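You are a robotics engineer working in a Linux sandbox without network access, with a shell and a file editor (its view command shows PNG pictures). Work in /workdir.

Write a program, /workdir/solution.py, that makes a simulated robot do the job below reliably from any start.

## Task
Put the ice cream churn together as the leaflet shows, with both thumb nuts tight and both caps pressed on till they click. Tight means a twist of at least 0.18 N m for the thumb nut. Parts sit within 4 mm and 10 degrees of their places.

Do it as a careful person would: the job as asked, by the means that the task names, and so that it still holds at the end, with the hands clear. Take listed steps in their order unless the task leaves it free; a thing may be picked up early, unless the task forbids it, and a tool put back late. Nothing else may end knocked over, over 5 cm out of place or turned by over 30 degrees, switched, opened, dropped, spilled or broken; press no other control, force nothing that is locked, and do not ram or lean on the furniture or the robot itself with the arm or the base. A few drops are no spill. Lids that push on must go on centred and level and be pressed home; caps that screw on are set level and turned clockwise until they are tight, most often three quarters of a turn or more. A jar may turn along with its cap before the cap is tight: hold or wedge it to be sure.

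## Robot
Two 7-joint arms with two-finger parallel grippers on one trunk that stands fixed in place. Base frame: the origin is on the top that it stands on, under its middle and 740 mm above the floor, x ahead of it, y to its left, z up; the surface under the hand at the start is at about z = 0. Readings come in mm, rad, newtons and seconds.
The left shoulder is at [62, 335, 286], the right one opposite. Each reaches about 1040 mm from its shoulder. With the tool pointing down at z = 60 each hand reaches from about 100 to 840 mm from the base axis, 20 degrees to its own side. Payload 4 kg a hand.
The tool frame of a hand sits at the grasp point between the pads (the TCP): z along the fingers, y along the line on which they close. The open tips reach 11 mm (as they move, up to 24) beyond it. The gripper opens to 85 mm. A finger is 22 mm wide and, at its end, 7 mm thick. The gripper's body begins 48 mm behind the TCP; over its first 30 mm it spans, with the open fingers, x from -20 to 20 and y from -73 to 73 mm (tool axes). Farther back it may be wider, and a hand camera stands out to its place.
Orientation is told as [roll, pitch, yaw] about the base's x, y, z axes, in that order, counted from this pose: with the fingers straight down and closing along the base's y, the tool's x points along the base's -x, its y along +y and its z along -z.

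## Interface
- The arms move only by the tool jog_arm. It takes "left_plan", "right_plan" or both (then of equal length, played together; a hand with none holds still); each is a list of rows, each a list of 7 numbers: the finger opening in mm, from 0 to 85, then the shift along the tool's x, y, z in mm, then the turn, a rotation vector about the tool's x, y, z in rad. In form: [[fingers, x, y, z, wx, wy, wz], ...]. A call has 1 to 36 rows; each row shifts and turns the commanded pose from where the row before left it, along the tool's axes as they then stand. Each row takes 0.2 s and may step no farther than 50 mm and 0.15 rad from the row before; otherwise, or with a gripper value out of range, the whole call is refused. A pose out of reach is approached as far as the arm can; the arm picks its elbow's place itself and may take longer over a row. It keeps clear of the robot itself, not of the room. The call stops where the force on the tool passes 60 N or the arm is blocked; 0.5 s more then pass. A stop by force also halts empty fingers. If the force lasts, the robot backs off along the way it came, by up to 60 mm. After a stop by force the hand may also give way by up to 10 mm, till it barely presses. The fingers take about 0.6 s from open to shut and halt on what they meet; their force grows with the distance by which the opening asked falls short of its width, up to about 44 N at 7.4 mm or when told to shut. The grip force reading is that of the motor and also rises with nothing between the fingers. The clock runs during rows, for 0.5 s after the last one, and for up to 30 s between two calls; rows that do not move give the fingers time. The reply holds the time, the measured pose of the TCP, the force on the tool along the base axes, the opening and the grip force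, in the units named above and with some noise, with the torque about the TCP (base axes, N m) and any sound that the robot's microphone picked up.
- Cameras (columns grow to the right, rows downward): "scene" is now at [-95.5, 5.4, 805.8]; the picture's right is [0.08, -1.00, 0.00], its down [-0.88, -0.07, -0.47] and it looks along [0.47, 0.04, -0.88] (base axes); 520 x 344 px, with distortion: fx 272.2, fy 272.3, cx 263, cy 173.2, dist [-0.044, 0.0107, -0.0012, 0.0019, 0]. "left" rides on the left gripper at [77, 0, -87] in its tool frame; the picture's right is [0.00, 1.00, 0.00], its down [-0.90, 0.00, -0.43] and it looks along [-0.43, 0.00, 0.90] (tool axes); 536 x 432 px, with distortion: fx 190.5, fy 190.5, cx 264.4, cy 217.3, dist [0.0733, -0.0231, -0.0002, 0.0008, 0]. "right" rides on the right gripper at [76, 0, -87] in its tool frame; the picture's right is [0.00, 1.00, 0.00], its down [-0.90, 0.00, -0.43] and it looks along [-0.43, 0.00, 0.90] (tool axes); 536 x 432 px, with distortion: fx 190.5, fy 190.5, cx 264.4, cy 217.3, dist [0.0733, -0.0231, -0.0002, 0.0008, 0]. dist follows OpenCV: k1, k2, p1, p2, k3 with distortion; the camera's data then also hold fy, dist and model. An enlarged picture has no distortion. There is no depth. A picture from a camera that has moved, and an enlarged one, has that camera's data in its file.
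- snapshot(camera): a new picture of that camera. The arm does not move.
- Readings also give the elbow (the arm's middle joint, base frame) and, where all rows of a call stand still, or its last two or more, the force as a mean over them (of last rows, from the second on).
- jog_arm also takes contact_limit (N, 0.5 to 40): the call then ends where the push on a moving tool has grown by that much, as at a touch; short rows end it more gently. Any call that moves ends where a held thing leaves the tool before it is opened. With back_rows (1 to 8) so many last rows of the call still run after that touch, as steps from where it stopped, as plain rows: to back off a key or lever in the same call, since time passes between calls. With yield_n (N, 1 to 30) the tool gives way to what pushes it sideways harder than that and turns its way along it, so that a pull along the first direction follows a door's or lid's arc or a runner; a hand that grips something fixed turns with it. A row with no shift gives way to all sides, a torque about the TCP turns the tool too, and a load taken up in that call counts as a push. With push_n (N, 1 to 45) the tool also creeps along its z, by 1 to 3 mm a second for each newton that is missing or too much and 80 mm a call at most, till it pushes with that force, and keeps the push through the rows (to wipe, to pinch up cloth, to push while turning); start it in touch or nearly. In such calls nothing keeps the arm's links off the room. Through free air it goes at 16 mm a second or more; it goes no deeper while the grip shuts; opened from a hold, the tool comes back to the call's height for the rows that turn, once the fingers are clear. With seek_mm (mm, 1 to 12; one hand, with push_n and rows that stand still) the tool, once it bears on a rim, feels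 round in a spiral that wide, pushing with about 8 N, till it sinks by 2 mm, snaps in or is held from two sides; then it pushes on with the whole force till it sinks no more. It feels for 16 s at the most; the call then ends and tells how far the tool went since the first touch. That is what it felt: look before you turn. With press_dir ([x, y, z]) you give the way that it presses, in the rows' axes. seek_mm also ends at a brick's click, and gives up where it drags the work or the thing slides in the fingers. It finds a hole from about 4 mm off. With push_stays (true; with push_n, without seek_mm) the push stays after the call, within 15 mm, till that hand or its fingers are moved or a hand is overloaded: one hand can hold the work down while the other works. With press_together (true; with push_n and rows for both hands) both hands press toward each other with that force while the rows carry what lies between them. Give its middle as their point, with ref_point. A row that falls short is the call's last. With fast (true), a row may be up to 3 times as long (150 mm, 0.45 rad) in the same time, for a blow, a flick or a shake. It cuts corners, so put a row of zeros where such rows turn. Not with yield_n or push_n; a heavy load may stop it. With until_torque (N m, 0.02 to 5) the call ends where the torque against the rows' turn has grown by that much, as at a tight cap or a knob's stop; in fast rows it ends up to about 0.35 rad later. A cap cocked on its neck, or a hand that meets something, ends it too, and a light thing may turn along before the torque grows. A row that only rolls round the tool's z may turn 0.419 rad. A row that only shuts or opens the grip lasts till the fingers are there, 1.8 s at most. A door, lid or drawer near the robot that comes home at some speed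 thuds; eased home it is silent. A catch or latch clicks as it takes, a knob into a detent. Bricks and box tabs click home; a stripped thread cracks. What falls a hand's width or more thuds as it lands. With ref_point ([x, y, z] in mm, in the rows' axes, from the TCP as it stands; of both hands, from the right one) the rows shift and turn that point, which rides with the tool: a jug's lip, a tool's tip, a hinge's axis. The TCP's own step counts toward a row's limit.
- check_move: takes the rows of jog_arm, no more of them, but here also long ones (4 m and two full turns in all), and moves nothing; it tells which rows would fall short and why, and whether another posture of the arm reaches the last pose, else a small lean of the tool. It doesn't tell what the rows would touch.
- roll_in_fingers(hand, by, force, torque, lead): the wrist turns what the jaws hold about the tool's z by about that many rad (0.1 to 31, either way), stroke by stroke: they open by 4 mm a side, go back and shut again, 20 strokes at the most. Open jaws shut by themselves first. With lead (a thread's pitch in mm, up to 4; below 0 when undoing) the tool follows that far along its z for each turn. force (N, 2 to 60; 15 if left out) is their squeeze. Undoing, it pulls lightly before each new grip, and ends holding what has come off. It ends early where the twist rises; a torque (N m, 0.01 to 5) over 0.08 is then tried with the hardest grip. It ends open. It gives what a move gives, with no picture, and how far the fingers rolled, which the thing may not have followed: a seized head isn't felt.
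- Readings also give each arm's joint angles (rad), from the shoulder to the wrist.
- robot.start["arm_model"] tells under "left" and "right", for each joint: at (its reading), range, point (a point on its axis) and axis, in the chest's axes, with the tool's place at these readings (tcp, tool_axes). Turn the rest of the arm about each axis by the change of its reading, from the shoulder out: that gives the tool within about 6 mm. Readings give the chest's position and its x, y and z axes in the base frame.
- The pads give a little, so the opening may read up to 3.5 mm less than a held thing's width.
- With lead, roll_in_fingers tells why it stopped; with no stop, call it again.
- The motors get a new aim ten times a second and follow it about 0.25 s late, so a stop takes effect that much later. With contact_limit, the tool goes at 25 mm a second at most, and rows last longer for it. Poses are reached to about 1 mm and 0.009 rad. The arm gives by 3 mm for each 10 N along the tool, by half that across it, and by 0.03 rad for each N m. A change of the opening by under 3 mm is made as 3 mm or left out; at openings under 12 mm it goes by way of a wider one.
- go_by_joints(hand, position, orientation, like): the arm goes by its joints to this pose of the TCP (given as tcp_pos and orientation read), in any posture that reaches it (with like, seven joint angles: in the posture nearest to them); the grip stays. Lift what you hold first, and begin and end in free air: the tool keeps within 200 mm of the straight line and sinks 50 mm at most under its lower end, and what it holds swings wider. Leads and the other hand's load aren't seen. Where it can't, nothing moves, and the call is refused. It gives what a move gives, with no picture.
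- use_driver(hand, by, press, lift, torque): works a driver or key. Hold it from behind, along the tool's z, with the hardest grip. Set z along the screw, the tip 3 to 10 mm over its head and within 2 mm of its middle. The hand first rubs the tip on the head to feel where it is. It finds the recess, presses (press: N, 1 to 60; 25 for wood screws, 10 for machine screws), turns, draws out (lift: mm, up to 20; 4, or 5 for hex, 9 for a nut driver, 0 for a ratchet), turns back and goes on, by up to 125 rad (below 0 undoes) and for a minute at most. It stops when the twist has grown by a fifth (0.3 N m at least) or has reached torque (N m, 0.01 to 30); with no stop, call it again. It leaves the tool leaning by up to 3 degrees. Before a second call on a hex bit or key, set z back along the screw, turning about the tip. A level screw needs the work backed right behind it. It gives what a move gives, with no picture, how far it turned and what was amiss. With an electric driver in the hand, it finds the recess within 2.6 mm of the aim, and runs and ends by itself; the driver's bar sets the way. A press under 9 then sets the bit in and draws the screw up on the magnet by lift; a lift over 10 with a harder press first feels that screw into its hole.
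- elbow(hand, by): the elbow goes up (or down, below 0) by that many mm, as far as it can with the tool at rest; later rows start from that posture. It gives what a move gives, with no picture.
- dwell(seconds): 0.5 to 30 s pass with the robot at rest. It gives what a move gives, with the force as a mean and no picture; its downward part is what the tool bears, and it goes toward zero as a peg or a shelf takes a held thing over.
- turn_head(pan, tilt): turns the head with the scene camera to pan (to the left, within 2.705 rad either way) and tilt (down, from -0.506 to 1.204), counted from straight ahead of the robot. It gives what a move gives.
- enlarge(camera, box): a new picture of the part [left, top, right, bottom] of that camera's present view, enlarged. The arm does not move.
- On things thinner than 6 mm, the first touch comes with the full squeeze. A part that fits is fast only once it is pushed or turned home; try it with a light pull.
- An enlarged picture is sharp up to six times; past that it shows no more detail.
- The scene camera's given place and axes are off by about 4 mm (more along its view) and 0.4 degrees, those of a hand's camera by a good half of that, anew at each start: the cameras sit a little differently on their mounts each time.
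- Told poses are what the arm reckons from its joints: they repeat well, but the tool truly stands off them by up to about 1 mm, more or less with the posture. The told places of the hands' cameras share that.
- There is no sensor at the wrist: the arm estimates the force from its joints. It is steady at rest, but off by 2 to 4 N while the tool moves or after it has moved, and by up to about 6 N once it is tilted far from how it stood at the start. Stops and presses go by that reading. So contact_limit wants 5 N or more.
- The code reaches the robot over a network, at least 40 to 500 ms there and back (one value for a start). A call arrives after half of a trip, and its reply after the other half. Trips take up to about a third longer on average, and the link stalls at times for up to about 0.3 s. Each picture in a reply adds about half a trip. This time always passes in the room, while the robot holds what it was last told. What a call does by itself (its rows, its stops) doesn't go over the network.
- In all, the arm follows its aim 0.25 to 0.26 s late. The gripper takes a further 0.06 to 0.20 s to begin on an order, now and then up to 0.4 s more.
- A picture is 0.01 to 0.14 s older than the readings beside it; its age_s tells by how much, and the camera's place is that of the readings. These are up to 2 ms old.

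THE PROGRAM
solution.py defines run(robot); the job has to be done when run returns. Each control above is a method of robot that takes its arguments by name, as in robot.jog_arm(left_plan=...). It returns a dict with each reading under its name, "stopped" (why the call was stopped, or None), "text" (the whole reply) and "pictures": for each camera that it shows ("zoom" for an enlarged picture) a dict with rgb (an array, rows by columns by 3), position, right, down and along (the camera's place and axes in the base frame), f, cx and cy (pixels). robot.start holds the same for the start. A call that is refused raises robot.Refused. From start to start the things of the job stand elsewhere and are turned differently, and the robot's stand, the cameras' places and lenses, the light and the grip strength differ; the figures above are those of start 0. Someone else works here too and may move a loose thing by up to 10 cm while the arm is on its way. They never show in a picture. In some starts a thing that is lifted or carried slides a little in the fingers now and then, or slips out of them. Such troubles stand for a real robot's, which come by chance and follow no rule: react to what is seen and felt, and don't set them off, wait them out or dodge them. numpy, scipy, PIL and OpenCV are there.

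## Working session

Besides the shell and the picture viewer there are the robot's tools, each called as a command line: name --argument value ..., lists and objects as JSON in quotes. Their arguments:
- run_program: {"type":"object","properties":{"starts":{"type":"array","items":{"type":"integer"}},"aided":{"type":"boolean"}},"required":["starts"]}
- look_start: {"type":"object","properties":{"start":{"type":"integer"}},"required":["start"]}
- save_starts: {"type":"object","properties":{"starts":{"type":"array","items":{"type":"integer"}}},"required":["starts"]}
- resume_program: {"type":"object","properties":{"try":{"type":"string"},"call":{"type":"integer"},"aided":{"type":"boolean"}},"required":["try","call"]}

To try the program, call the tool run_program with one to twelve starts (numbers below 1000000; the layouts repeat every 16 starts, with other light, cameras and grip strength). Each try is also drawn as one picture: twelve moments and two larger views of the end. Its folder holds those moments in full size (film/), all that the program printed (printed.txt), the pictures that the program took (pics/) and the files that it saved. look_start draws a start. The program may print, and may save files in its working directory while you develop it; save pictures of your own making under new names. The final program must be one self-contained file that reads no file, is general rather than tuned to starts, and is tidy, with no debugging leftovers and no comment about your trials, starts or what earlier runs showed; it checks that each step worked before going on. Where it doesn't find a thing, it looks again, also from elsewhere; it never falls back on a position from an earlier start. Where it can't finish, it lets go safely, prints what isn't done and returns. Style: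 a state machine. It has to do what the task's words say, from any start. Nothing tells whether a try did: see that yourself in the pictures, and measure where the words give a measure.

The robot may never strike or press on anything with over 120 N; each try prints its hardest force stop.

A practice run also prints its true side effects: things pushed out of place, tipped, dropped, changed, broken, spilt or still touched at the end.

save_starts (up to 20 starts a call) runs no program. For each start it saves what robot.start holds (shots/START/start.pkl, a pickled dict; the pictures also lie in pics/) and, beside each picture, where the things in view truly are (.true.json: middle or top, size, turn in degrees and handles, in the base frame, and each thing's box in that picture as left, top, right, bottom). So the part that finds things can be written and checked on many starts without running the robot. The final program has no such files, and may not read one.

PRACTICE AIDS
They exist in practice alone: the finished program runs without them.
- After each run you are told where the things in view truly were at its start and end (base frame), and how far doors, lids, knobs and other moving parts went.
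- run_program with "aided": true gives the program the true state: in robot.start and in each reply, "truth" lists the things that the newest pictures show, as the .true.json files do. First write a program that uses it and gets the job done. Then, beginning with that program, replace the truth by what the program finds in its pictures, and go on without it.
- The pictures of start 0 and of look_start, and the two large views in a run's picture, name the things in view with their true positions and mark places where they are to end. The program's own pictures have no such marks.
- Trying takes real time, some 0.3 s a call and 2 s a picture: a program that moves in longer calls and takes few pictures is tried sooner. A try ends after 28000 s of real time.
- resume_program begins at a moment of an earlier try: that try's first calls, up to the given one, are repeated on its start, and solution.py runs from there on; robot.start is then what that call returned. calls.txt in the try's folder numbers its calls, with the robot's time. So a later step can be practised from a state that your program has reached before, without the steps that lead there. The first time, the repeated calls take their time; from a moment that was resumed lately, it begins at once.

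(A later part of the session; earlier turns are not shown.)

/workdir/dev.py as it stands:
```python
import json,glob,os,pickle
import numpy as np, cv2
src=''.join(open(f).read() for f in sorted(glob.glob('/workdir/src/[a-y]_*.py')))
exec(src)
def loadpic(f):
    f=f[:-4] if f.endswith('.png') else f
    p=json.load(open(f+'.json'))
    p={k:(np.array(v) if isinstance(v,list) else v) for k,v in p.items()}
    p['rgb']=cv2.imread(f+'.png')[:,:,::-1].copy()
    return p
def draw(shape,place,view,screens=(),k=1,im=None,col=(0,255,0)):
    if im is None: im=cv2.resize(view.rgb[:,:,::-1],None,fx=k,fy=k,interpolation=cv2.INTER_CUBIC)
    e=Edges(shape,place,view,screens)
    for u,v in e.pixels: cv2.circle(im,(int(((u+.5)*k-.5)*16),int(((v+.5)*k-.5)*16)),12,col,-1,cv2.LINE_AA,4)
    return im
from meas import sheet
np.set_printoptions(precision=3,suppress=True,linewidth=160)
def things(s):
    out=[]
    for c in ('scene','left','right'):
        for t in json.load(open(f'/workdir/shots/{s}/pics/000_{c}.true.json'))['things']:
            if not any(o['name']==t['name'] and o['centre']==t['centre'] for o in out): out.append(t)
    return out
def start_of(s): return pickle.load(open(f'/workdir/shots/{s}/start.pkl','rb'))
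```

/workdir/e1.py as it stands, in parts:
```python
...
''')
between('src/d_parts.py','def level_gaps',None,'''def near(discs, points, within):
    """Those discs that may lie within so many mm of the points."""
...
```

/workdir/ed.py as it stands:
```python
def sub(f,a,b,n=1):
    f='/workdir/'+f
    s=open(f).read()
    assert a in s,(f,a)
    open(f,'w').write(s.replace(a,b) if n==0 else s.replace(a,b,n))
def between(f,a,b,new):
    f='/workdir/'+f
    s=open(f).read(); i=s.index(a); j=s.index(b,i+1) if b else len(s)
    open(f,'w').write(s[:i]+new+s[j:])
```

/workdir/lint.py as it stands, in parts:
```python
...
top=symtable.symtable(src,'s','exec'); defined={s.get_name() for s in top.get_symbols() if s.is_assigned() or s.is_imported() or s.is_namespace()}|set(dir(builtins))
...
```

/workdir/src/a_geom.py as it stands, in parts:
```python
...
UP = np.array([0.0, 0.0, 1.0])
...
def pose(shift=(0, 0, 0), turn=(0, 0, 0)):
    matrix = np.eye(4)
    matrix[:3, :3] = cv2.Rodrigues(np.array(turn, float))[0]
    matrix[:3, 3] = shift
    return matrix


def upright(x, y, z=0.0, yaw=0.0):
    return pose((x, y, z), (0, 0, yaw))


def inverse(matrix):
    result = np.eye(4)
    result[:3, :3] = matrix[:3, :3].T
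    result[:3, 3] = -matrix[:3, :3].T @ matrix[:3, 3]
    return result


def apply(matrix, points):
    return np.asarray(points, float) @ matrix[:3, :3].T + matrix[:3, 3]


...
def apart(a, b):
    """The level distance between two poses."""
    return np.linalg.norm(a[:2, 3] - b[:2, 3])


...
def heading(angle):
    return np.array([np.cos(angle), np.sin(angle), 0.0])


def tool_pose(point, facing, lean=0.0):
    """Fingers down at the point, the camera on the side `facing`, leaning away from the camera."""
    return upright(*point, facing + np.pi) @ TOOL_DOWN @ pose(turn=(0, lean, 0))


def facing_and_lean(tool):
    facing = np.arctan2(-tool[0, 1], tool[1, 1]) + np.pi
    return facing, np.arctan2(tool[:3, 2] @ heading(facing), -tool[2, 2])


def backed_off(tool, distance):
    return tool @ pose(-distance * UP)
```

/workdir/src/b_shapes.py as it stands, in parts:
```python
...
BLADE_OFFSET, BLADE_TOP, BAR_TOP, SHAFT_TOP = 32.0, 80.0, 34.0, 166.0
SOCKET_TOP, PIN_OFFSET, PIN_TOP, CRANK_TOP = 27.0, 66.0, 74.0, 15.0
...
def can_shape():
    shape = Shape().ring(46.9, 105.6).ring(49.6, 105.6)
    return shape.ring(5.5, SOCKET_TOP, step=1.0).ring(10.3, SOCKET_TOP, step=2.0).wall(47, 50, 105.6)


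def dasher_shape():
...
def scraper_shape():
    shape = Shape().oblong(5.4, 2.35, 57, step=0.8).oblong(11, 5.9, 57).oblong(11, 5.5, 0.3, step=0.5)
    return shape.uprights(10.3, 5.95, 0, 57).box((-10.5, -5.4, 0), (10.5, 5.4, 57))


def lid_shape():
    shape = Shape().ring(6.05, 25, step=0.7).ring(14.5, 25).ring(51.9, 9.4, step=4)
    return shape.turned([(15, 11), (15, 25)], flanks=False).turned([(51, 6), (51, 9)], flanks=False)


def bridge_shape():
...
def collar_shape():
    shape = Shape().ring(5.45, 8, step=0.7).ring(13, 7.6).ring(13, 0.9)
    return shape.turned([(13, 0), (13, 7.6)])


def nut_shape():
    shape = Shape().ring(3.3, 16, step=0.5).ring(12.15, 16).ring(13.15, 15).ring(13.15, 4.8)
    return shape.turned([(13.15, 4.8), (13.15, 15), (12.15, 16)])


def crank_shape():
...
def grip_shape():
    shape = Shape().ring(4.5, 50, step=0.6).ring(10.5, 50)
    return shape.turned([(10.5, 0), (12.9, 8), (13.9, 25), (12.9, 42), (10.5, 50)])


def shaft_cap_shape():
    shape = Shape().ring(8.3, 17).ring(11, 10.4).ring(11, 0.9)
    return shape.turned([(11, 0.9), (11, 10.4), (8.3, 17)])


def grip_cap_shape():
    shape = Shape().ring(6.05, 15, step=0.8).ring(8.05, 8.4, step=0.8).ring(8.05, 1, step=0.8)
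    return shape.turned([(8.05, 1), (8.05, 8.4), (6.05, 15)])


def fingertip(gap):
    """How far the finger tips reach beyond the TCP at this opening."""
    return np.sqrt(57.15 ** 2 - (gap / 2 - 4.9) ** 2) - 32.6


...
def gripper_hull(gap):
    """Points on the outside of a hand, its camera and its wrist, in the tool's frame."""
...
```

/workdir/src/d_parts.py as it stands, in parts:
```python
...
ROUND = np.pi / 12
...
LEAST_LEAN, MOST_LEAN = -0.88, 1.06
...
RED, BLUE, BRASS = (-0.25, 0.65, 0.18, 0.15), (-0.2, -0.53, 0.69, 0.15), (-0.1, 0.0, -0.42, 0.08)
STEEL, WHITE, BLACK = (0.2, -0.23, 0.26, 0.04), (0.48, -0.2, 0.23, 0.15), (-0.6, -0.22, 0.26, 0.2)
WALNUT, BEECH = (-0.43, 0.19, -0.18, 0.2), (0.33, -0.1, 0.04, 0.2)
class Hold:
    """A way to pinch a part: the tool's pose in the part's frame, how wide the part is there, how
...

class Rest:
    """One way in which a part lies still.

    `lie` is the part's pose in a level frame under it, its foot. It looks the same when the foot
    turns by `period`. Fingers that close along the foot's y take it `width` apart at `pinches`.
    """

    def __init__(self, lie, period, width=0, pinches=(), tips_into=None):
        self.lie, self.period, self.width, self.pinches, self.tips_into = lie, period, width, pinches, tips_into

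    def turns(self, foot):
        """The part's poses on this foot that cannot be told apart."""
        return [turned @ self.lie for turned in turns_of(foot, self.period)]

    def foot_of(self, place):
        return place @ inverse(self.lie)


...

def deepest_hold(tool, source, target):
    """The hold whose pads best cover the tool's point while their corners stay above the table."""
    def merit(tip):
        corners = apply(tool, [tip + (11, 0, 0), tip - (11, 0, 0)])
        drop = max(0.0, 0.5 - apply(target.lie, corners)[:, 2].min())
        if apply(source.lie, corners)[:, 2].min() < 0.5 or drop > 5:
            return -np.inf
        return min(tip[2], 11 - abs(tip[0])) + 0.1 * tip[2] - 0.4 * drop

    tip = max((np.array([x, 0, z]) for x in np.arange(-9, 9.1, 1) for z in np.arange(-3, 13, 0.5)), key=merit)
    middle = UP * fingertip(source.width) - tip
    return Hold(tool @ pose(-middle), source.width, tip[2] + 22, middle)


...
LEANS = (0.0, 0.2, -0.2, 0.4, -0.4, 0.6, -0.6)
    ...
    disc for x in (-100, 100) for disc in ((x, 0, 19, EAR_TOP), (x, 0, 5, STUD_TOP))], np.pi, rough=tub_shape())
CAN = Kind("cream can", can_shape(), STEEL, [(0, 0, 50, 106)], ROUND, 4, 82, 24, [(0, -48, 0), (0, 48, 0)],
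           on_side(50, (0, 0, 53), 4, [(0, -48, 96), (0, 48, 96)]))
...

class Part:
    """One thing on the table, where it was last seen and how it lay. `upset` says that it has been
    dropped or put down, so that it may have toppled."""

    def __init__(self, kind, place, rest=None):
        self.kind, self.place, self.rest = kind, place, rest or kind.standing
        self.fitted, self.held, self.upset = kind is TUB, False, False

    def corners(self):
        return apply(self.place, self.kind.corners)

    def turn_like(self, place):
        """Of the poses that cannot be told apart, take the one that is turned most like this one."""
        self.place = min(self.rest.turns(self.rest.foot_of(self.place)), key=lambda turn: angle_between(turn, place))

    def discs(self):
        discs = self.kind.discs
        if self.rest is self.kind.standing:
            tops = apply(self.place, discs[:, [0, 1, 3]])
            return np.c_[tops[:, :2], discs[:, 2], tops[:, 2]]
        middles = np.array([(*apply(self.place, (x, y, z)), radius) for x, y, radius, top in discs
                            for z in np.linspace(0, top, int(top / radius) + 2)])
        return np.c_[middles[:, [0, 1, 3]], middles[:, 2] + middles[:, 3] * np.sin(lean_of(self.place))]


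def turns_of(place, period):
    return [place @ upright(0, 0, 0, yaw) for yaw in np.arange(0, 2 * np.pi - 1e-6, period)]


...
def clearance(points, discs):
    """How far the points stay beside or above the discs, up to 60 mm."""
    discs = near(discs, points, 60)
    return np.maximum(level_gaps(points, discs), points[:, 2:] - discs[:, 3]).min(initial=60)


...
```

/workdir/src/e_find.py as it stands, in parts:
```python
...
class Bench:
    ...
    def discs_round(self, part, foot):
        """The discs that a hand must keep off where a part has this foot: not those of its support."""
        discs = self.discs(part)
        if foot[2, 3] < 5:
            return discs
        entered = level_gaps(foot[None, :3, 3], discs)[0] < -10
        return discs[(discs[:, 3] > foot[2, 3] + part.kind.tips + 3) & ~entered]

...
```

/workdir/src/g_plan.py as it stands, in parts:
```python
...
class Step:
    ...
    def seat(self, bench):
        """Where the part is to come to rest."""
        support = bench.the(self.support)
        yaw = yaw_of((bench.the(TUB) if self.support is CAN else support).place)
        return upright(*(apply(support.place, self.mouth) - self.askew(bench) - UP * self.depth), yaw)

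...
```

```bash
cd /workdir && python3 - <<'EOF'
from ed import *
between('src/d_parts.py','class Rest:','def deepest_hold','''class Pinch:
    """A spot (x, y) of a resting part where the fingers can take it from above, `width` apart, with their
    tips `tips` above the table and `depth` below the top. The hand's camera is then on one of the `sides`."""

    def __init__(self, width, tips, depth, x=0, y=0, sides=(0,)):
        self.width, self.tips, self.depth, self.x, self.y, self.sides = width, tips, depth, x, y, sides

    def holds(self, rest, lean):
        tip = fingertip(self.width)
        point = np.array([self.x, self.y, self.tips + 11 * abs(np.sin(lean))])
        tools = [tool_pose(point + 7 * np.clip(lean / 0.3, -1, 1) * heading(side), side, lean) for side in self.sides]
        return [Hold(inverse(rest.lie) @ backed_off(tool, tip), self.width, self.depth, UP * (tip - self.depth / 2))
                for tool in tools]


class Rest:
    """One way in which a part lies still.

    `lie` is the part's pose in a level frame under it, its foot. It looks the same when the foot
    turns by `period`. To right it, fingers that close along the foot's y take it `width` apart at
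    one of the `pivots`. `spares` are pinches that only serve to put it elsewhere.
    """

    def __init__(self, lie, period, width=0, pivots=(), spares=(), tips_into=None):
        self.lie, self.period, self.width, self.pivots = lie, period, width, pivots
        self.spares, self.tips_into = spares, tips_into

    def turns(self, foot):
        """The part's poses on this foot that cannot be told apart."""
        return [turned @ self.lie for turned in turns_of(foot, self.period)]

    def foot_of(self, place):
        return place @ inverse(self.lie)


def on_side(height, middle, width, pivots, spin=0.0, period=2 * np.pi, length=None):
    """The rest of a part that is spun about its axis and then laid down with its top toward +x."""
    lie = pose(UP * height, (0, np.pi / 2, 0)) @ upright(0, 0, 0, spin) @ pose(np.negative(middle))
    by_the_ends = [Pinch(length, 0.5, 2 * height, sides=(np.pi / 2, -np.pi / 2))] if length else []
    return [Rest(lie, period, width, pivots, by_the_ends)]


def on_side_or_head(radius, height, pivot):
    side, = on_side(radius, UP * height / 2, 2 * radius, [UP * pivot], length=height)
    return [side, Rest(pose(UP * height, (0, np.pi, 0)), ROUND, 2 * radius, [UP * pivot], tips_into=side)]


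class Kind:
    """What is known beforehand about one sort of thing.

    `shape` holds its sharp edges, `rough` also those that only serve to tell it from afar.
    `discs` (x, y, radius, top) cover its bulk. It looks the same after a turn by `period`.
    `pinches` take it to its seat while it stands, `spares` elsewhere. `toppled` are its other rests.
    """

    def __init__(self, name, shape, colour, discs, period, pinches=(), toppled=(), spares=(), rough=None):
        self.name, self.shape, self.rough, self.colour = name, shape, rough or shape, colour
        self.discs, self.pinches = np.array(discs, float), pinches
        self.standing = Rest(np.eye(4), period, spares=spares)
        self.rests = [self.standing, *toppled]
        self.height = self.discs[:, 3].max()
        rims = np.array([(x, y, top) + radius * heading(angle) for x, y, radius, top in self.discs
                         for angle in np.arange(12) * np.pi / 6])
        self.corners = np.concatenate([rims, rims * (1, 1, 0), self.discs[:, :3] * (1, 1, 0)])
        self.compact = np.ptp(self.corners, axis=0).max() < 30

    def standing_holds(self, pinch, lean):
        """The holds of a pinch on the standing part that keep the hand off its taller bits."""
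        taller = self.discs[self.discs[:, 3] > pinch.tips + pinch.depth + 2]
        return [hold for hold in pinch.holds(self.standing, lean)
                if clearance(apply(hold.tool, gripper_hull(hold.opening)), taller) > 3]

    def righting_holds(self, source, target):
        for pivot, side, lean in product(source.pivots, (0, np.pi), np.arange(-5, 7) * np.pi / 18):
            tool = inverse(source.lie) @ tool_pose(apply(source.lie, pivot), side, lean)
            last_lean = facing_and_lean(target.lie @ tool)[1]
            if LEAST_LEAN < last_lean < MOST_LEAN:
                yield 3 * (lean ** 2 + last_lean ** 2), deepest_hold(tool, source, target)

    @lru_cache(maxsize=None)
    def holds(self, source, target):
        """(effort, hold) of the holds that take the part from one rest to another or, with None, to its seat."""
        if source is self.standing:
            leans = LEANS[:1] if target is None and self in (CAN, SCRAPER, NUT) else LEANS
            holds = [(10 * abs(lean), hold) for lean, pinch in product(leans, self.pinches)
                     for hold in self.standing_holds(pinch, lean)]
        else:
            holds = list(self.righting_holds(source, target or self.standing))
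        if target is source:
            holds += [(4 + 10 * abs(lean) + abs(pinch.x) / 20, hold) for lean, pinch in product(LEANS, source.spares)
                      for hold in pinch.holds(source, lean)]
        return sorted(holds, key=lambda hold: hold[0])


''')
between('src/d_parts.py','CAN = Kind(','class Part:','''CAN = Kind("cream can", can_shape(), STEEL, [(0, 0, 50, 106)], ROUND, [Pinch(4, 82, 24, y=y) for y in (-48, 48)],
           on_side(50, (0, 0, 53), 4, [(0, -48, 96), (0, 48, 96)]))
DASHER = Kind("dasher", dasher_shape(), STEEL, [(0, 0, 5, SHAFT_TOP)] + [
    disc for x in (-1, 1) for disc in ((x * 32, 0, 6, 80), (x * 37, 0, 9, 34), (x * 18, 0, 9, 34))],
    np.pi, [Pinch(5, 140, 26)], on_side(5.6, (0, 0, 70), 10, [(0, 0, 126)], np.pi / 2))
SCRAPER = Kind("scraper", scraper_shape(), BEECH, [(-5, 0, 8, 57), (5, 0, 8, 57)], np.pi, [Pinch(12, 42, 15, -2)],
               on_side(6, (0, 0, 28.5), 22, [(0, 0, 38)], np.pi / 2, np.pi, 57)
               + on_side(11, (0, 0, 28.5), 12, [(0, 0, 38)], 0, np.pi, 57), [Pinch(22, 35, 22, sides=(np.pi / 2,))])
LID = Kind("lid", lid_shape(), STEEL, [(0, 0, 52, 10), (0, 0, 15, 25)], ROUND, [Pinch(30, 12.5, 12.5)])
BRIDGE = Kind("bridge", bridge_shape(), RED, [(x, 0, 21.5 - 0.08 * abs(x), 10) for x in np.linspace(-99, 99, 13)],
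              np.pi, [Pinch(42, 0.3, 9.7)], spares=[Pinch(43 - abs(x) / 6, 0.3, 9.7, x) for x in (-75, -40, 40, 75)])
COLLAR = Kind("collar", collar_shape(), WHITE, [(0, 0, 13, 8)], ROUND, [Pinch(26, 0.2, 7.8)],
              on_side(13, (0, 0, 4), 26, [(0, 0, 6)], 0, np.pi, 8))
NUT = Kind("thumb nut", nut_shape(), BRASS, [(0, 0, 13, 16)], ROUND, [Pinch(26, 3, 13)], on_side_or_head(13, 16, 11))
CRANK = Kind("crank arm", crank_shape(), RED, [(x, 0, 13 - x / 22, CRANK_TOP) for x in (0, 17, 33, 50, 66)]
             + [(PIN_OFFSET, 0, 4, PIN_TOP)], 2 * np.pi, [Pinch(25, 1.5, 13.5, x, 0, (0, np.pi)) for x in (4, 19, 34)],
             on_side(11.5, (33, 0, 15), 8, [(PIN_OFFSET, 0, 46)], 1.525)
             + on_side(11.5, (33, 0, 15), 8, [(PIN_OFFSET, 0, 46)], -1.525),
             [Pinch(8, 42, 32, PIN_OFFSET, 0, np.arange(12) * np.pi / 6)])
SHAFT_CAP = Kind("shaft cap", shaft_cap_shape(), BLACK, [(0, 0, 11, 18)], ROUND, [Pinch(22, 0.5, 17.5)],
                 on_side_or_head(11, 17.5, 7.5))
GRIP = Kind("crank grip", grip_shape(), WALNUT, [(0, 0, 14, 50)], ROUND, [Pinch(28, 14, 36)],
            on_side(14, (0, 0, 25), 28, [(0, 0, 25)], 0, np.pi, 50))
GRIP_CAP = Kind("grip cap", grip_cap_shape(), BLUE, [(0, 0, 8, 16)], ROUND, [Pinch(16, 0.4, 15.6)],
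                on_side_or_head(8, 15.5, 6))


''')
sub('src/e_find.py','part.kind.tips + 3','part.kind.pinches[0].tips + 3')
EOF
grep -n "\.tips\b\|\.spots\|kind\.width\|kind\.depth" src/*.py | cut -c1-120; ./build.sh tail_dev.py && python3 lint.py;  OMP_NUM_THREADS=1 timeout 560 python3 sim.py 1 4 2>&1 | cut -c1-160 > a.txt; grep -c plans a.txt; grep -A3 "No \|Setb\|Error" a.txt | grep "plans\|GIVE\|Error" | grep -v "\[\]$" | head -60
```

```text
src/d_parts.py:28:        self.width, self.tips, self.depth, self.x, self.y, self.sides = width, tips, depth, x, y, side
src/d_parts.py:32:        point = np.array([self.x, self.y, self.tips + 11 * abs(np.sin(lean))])
src/d_parts.py:91:        taller = self.discs[self.discs[:, 3] > pinch.tips + pinch.depth + 2]
src/e_find.py:238:        return discs[(discs[:, 3] > foot[2, 3] + part.kind.pinches[0].tips + 3) & ~entered]
unknown attrs ['records']
unused attrs []
unused globals ['run', 'true_place']
long lines [2164, 2166, 2176, 2177, 2179, 2183, 2186, 2189, 2211] lines 2218
64
35/1 plans 13 worst (np.float64(8.2), 'scraper') rows 1651 cpu 6 ['No hand can take the grip cap.']
     GIVE UP grip cap [258. 315.] yaw -68 rest 0
35/2 plans 13 worst (np.float64(14.1), 'bridge') rows 1650 cpu 6 ['No hand can take the grip cap.']
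     GIVE UP grip cap [250. 315.] yaw -68 rest 0
```

```bash
cd /workdir && OMP_NUM_THREADS=1 timeout 570 python3 sim.py 2 2 2>&1 | cut -c1-200 > a.txt; grep -c plans a.txt; grep -A3 "No \|Setb\|Error" a.txt | grep "plans\|GIVE\|Error" | grep -v "\[\]$" | head -60; grep "\[\]$" a.txt | head -8
```

```text
30
32/0 plans 2 worst (np.float64(1.8), 'cream can') rows 124 cpu 2 ['No hand can take the dasher.']
     GIVE UP dasher [101.  -8.] yaw 27 rest 1
33/0 plans 31 worst (np.float64(15.7), 'cream can') rows 580 cpu 71 ['No hand can take the cream can.']
     GIVE UP cream can [ 46. 206.] yaw -72 rest 1
35/0 plans 18 worst (np.float64(12.4), 'thumb nut') rows 2145 cpu 11 ['No hand can take the grip cap.']
     GIVE UP grip cap [121. 293.] yaw 24 rest 0
37/0 plans 31 worst (np.float64(15.8), 'cream can') rows 301 cpu 66 ['No hand can take the cream can.']
     GIVE UP cream can [ -14. -192.] yaw 180 rest 1
38/0 plans 31 worst (np.float64(14.9), 'cream can') rows 442 cpu 46 ['No hand can take the cream can.']
     GIVE UP cream can [-141.  -44.] yaw 180 rest 1
40/0 plans 31 worst (np.float64(14.4), 'cream can') rows 150 cpu 48 ['No hand can take the cream can.']
     GIVE UP cream can [332. -10.] yaw 36 rest 1
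41/0 plans 31 worst (np.float64(15.6), 'cream can') rows 204 cpu 57 ['No hand can take the cream can.']
     GIVE UP cream can [105. 126.] yaw -36 rest 1
43/0 plans 31 worst (np.float64(15.9), 'cream can') rows 330 cpu 66 ['No hand can take the cream can.']
     GIVE UP cream can [ 47. 204.] yaw -72 rest 1
44/0 plans 12 worst (np.float64(11.1), 'thumb nut') rows 1453 cpu 9 ['No hand can take the thumb nut.']
     GIVE UP thumb nut [155. 290.] yaw -111 rest 1
45/0 plans 31 worst (np.float64(16.0), 'cream can') rows 589 cpu 69 ['No hand can take the cream can.']
     GIVE UP cream can [ -77. -248.] yaw 108 rest 1
46/0 plans 31 worst (np.float64(15.8), 'cream can') rows 476 cpu 71 ['No hand can take the cream can.']
     GIVE UP cream can [182. 276.] yaw -72 rest 1
33/1 plans 31 worst (np.float64(15.8), 'cream can') rows 346 cpu 76 ['No hand can take the cream can.']
     GIVE UP cream can [ 19. 187.] yaw -36 rest 1
35/1 plans 31 worst (np.float64(15.1), 'cream can') rows 161 cpu 81 ['No hand can take the cream can.']
     GIVE UP cream can [285. -52.] yaw 0 rest 1
36/1 plans 9 worst (np.float64(13.6), 'scraper') rows 834 cpu 4 ['No hand can take the collar.']
     GIVE UP collar [159. 333.] yaw 20 rest 0
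38/1 plans 31 worst (np.float64(15.1), 'cream can') rows 378 cpu 44 ['No hand can take the cream can.']
     GIVE UP cream can [-141.  -44.] yaw 180 rest 1
40/1 plans 31 worst (np.float64(14.2), 'cream can') rows 148 cpu 73 ['No hand can take the cream can.']
     GIVE UP cream can [297.  -4.] yaw 0 rest 1
34/0 plans 19 worst (np.float64(14.7), 'scraper') rows 2548 cpu 13 []
36/0 plans 22 worst (np.float64(14.0), 'shaft cap') rows 3224 cpu 19 []
39/0 plans 21 worst (np.float64(12.9), 'dasher') rows 2786 cpu 14 []
42/0 plans 22 worst (np.float64(14.7), 'bridge') rows 2726 cpu 16 []
47/0 plans 25 worst (np.float64(12.5), 'scraper') rows 3438 cpu 23 []
32/1 plans 20 worst (np.float64(11.4), 'shaft cap') rows 2624 cpu 18 []
34/1 plans 21 worst (np.float64(18.4), 'scraper') rows 2788 cpu 14 []
37/1 plans 22 worst (np.float64(15.1), 'scraper') rows 2845 cpu 14 []
```

```bash
cd /workdir && ls && wc -l src/*.py && cat build.sh && cat tail_dev.py && cat an.py
```

```text
__pycache__
a.txt
an.py
b.txt
build.sh
cal012.pkl
dev.py
dims.py
e1.py
ed.py
ex.py
lib0.py
lint.py
log.txt
m.png
m1.py
m2.png
meas.py
mkbase.sh
mont.py
pics
plan_test.py
runs
shots
sim.py
solution.py
src
src_old1
src_old2
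start0
sv.py
t1.py
t10.py
t2.py
t3.py
t4.py
t5.py
t6.py
t7.py
t8.py
t9.py
tab.py
tail_base.py
tail_dev.py
tail_look.py
tail_x.py
td33.png
td36.png
td38.png
td40.png
u1.py
u2.py
u3.py
u4.py
u5.py
v1.py
w1.py
w2.py
why.py
   101 src/a_geom.py
   254 src/b_shapes.py
   224 src/c_fit.py
   228 src/d_parts.py
   263 src/e_find.py
   363 src/f_hand.py
   145 src/g_plan.py
   579 src/h_job.py
  2157 total
#!/bin/bash
# usage: build.sh tailfile
cd /workdir
cat src/[a-y]_*.py "$@" > solution.py
python3 -m py_compile solution.py
import pickle, re, builtins
LOG=open('log.txt','w')
def print(*a):
    builtins.print(*a,file=LOG,flush=True)
    if str(a[0]).startswith(('TROUBLE','DONE','Not','Setback','The ','No ','  SLID')): builtins.print(*a)
np.set_printoptions(precision=2, suppress=True, linewidth=200)
NAMES={'churn tub':TUB,'cream can':CAN,'dasher shaft':DASHER,'wooden scraper':SCRAPER,'can lid':LID,'bridge bar':BRIDGE,'bearing collar':COLLAR,'thumb nut':NUT,'crank arm':CRANK,'shaft cap':SHAFT_CAP,'crank grip':GRIP,'grip cap':GRIP_CAP}
def brief(text):
    return ' | '.join(l for l in text.split('\n') if not re.match(r'(left_|right_|clock|chest|head pan|(left|right) joints allow)',l))
def true_place(t):
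    p=upright(*t['centre'][:2],t['foot_top_z'][0],np.radians(t['yaw']))
    return p@upright(-31.5,0) if t['name']=='crank arm' else p
def kind_name(kind): return ([k for k,v in NAMES.items() if v is kind]+[None])[0]
class Dev(Job):
    n=0
    records=[]
    def log_plan(self):
        p=self.plan
        print('PLAN',p.part.kind.name,p.hand.name,'effort %.1f'%p.effort,'rest',p.part.kind.rests.index(p.part.rest),'polar',p.hand.polar(p.start@p.hold.tool),
              'spot',p.rest and (p.part.kind.rests.index(p.rest),p.goal[:2,3],p.hand.polar(p.goal@p.hold.tool)),'call',self.robot.calls,'t',self.robot.clock)
    def log_found(self,kind,part):
        if part: print('found',kind.name,'rest',kind.rests.index(part.rest),part.place[:3,3].round(1),round(np.degrees(yaw_of(part.rest.foot_of(part.place)))),self.truth_of(part,part.place),'call',self.robot.calls)
    def log(self,what,part,place,share,views,screens,before=None):
        before=part.place if before is None else before
        d=inverse(before)@place
        print(f'[{self.n}]',what,part.kind.name,round(float(share),2),'at',place[:3,3].round(1),round(np.degrees(yaw_of(place)),1),'moved',d[:3,3].round(1),np.degrees(turn_of(d)).round(1),self.truth_of(part,place))
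        for v in views:
            im=v.rgb[:,:,::-1].copy()
            for u,w in Edges(part.kind.shape,place,v,screens).pixels: cv2.circle(im,(int(u*16),int(w*16)),10,(0,255,0),-1,cv2.LINE_AA,4)
            cv2.putText(im,f'{self.n} {what} {share:.2f}',(4,16),0,.55,(0,255,255),2)
            cv2.imwrite(f'fit{self.n:03d}'+'b'*views.index(v)+'.jpg',im)
            self.records.append((self.n,what,part.kind.name,place,share,{k:x for k,x in v.__dict__.items() if k not in('blurred','picture')},before,[(p.kind.name,p.place) for p in self.bench.parts if p.fitted and p is not part]))
        self.n+=1
    def truth_of(self,part,place):
        ts=[t for t in self.robot.truth if t['name']==kind_name(part.kind)]
        if not ts: return ''
        t=min(ts,key=lambda t:np.linalg.norm(t['centre'][:2]-place[:2,3]))
        c=apply(place,(31.5 if part.kind is CRANK else 0,0,t['size'][2]/2))
        return f"| true-mine {np.round(t['centre']-c,1)} yaw {t['yaw']} tilt {t['tilt']} z {t['foot_top_z']}"
class Proxy:
    def __init__(self,robot):
        self.robot,self.start,self.Refused,self.calls=robot,robot.start,robot.Refused,0
        self.truth=robot.start.get('truth',[]); self.clock=0
    def __getattr__(self,name):
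        def f(**k):
            self.calls+=1
            r=getattr(self.robot,name)(**k)
            if r.get('pictures') and 'truth' in r: self.truth=r['truth']
            b=brief(r['text']); self.clock=r.get('clock',self.clock)
            if name=='check_move' and 'every row' not in b: print('    ?',b[:250])
            if name=='jog_arm' and len(k.get('left_plan',k.get('right_plan')))>14:
                n='left' if 'left_plan' in k else 'right'; q=np.array(r[n+'_joint angles'])
                if abs(q[2])>0.9: print('    posture',self.calls,n,q)
            if name in ('jog_arm','elbow','go_by_joints','roll_in_fingers') and b and 'changed by as much' not in b: print('    *',self.calls,b[:300])
            return r
        return f
def run(robot):
    job=Dev(Proxy(robot))
    try: job.run()
    except Trouble as e: print('TROUBLE',e)
    finally: pickle.dump(job.records,open('records.pkl','wb'))
"""print only the notable lines of run logs"""
import sys,re,glob
for pat in sys.argv[1:]:
  for d in sorted(glob.glob('/workdir/runs/'+pat+'*')):
    print('==',d.split('/')[-1]); last=None; out=[]
    for l in open(d+'/log.txt'):
        l=l.rstrip(); keep=False
        m=re.match(r'\[(\d+)\] (\w+) (.*?) ([\d.]+) at .*?(?:true-mine \[(.*?)\].*)?$',l)
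        if m:
            share=float(m[4]); err=[float(x) for x in m[5].split()] if m[5] else [0,0,0]
            e=max(abs(err[0]),abs(err[1]))
            keep=share<{'locate':0.45,'held':0.3,'seated':0.45}[m[2]] or (e>2 and m[2]!='seated' and 'crank' not in m[3]) or e>4
            l=f'[{m[1]}] {m[2]} {m[3]} {share} err {err}'
        elif l.startswith('  down'): keep=abs(float(re.search(r'seat \[(.*?)\]',l)[1].split()[2]))>3
        elif l.startswith('PLAN'):
            e=float(re.search(r'effort ([\d.]+)',l)[1]); keep=e>12 or 'spot None' not in l or 'rest 0' not in l
            l=re.sub(r'\s+',' ',l.replace('array',''))
        elif l.startswith('found'): keep=int(l.split()[-1])>135
        elif l.startswith('    *'): keep='fingers rolled' not in l and 'heard: snap' not in l
        elif l.startswith('    ?'): l=l[:6]+l[l.find('(row'):][:70]; keep=True
        elif l.startswith('  press'): keep=' 45 ' in l
        elif l.startswith(('    posture','gap','calibrated','  roll')): keep=False
        else: keep=True
        if keep and l[:45]!=last: out.append(l[:170]); last=l[:45]
    print('\n'.join(out if len(out)<60 else out[:45]+['...']+out[-12:]))
```

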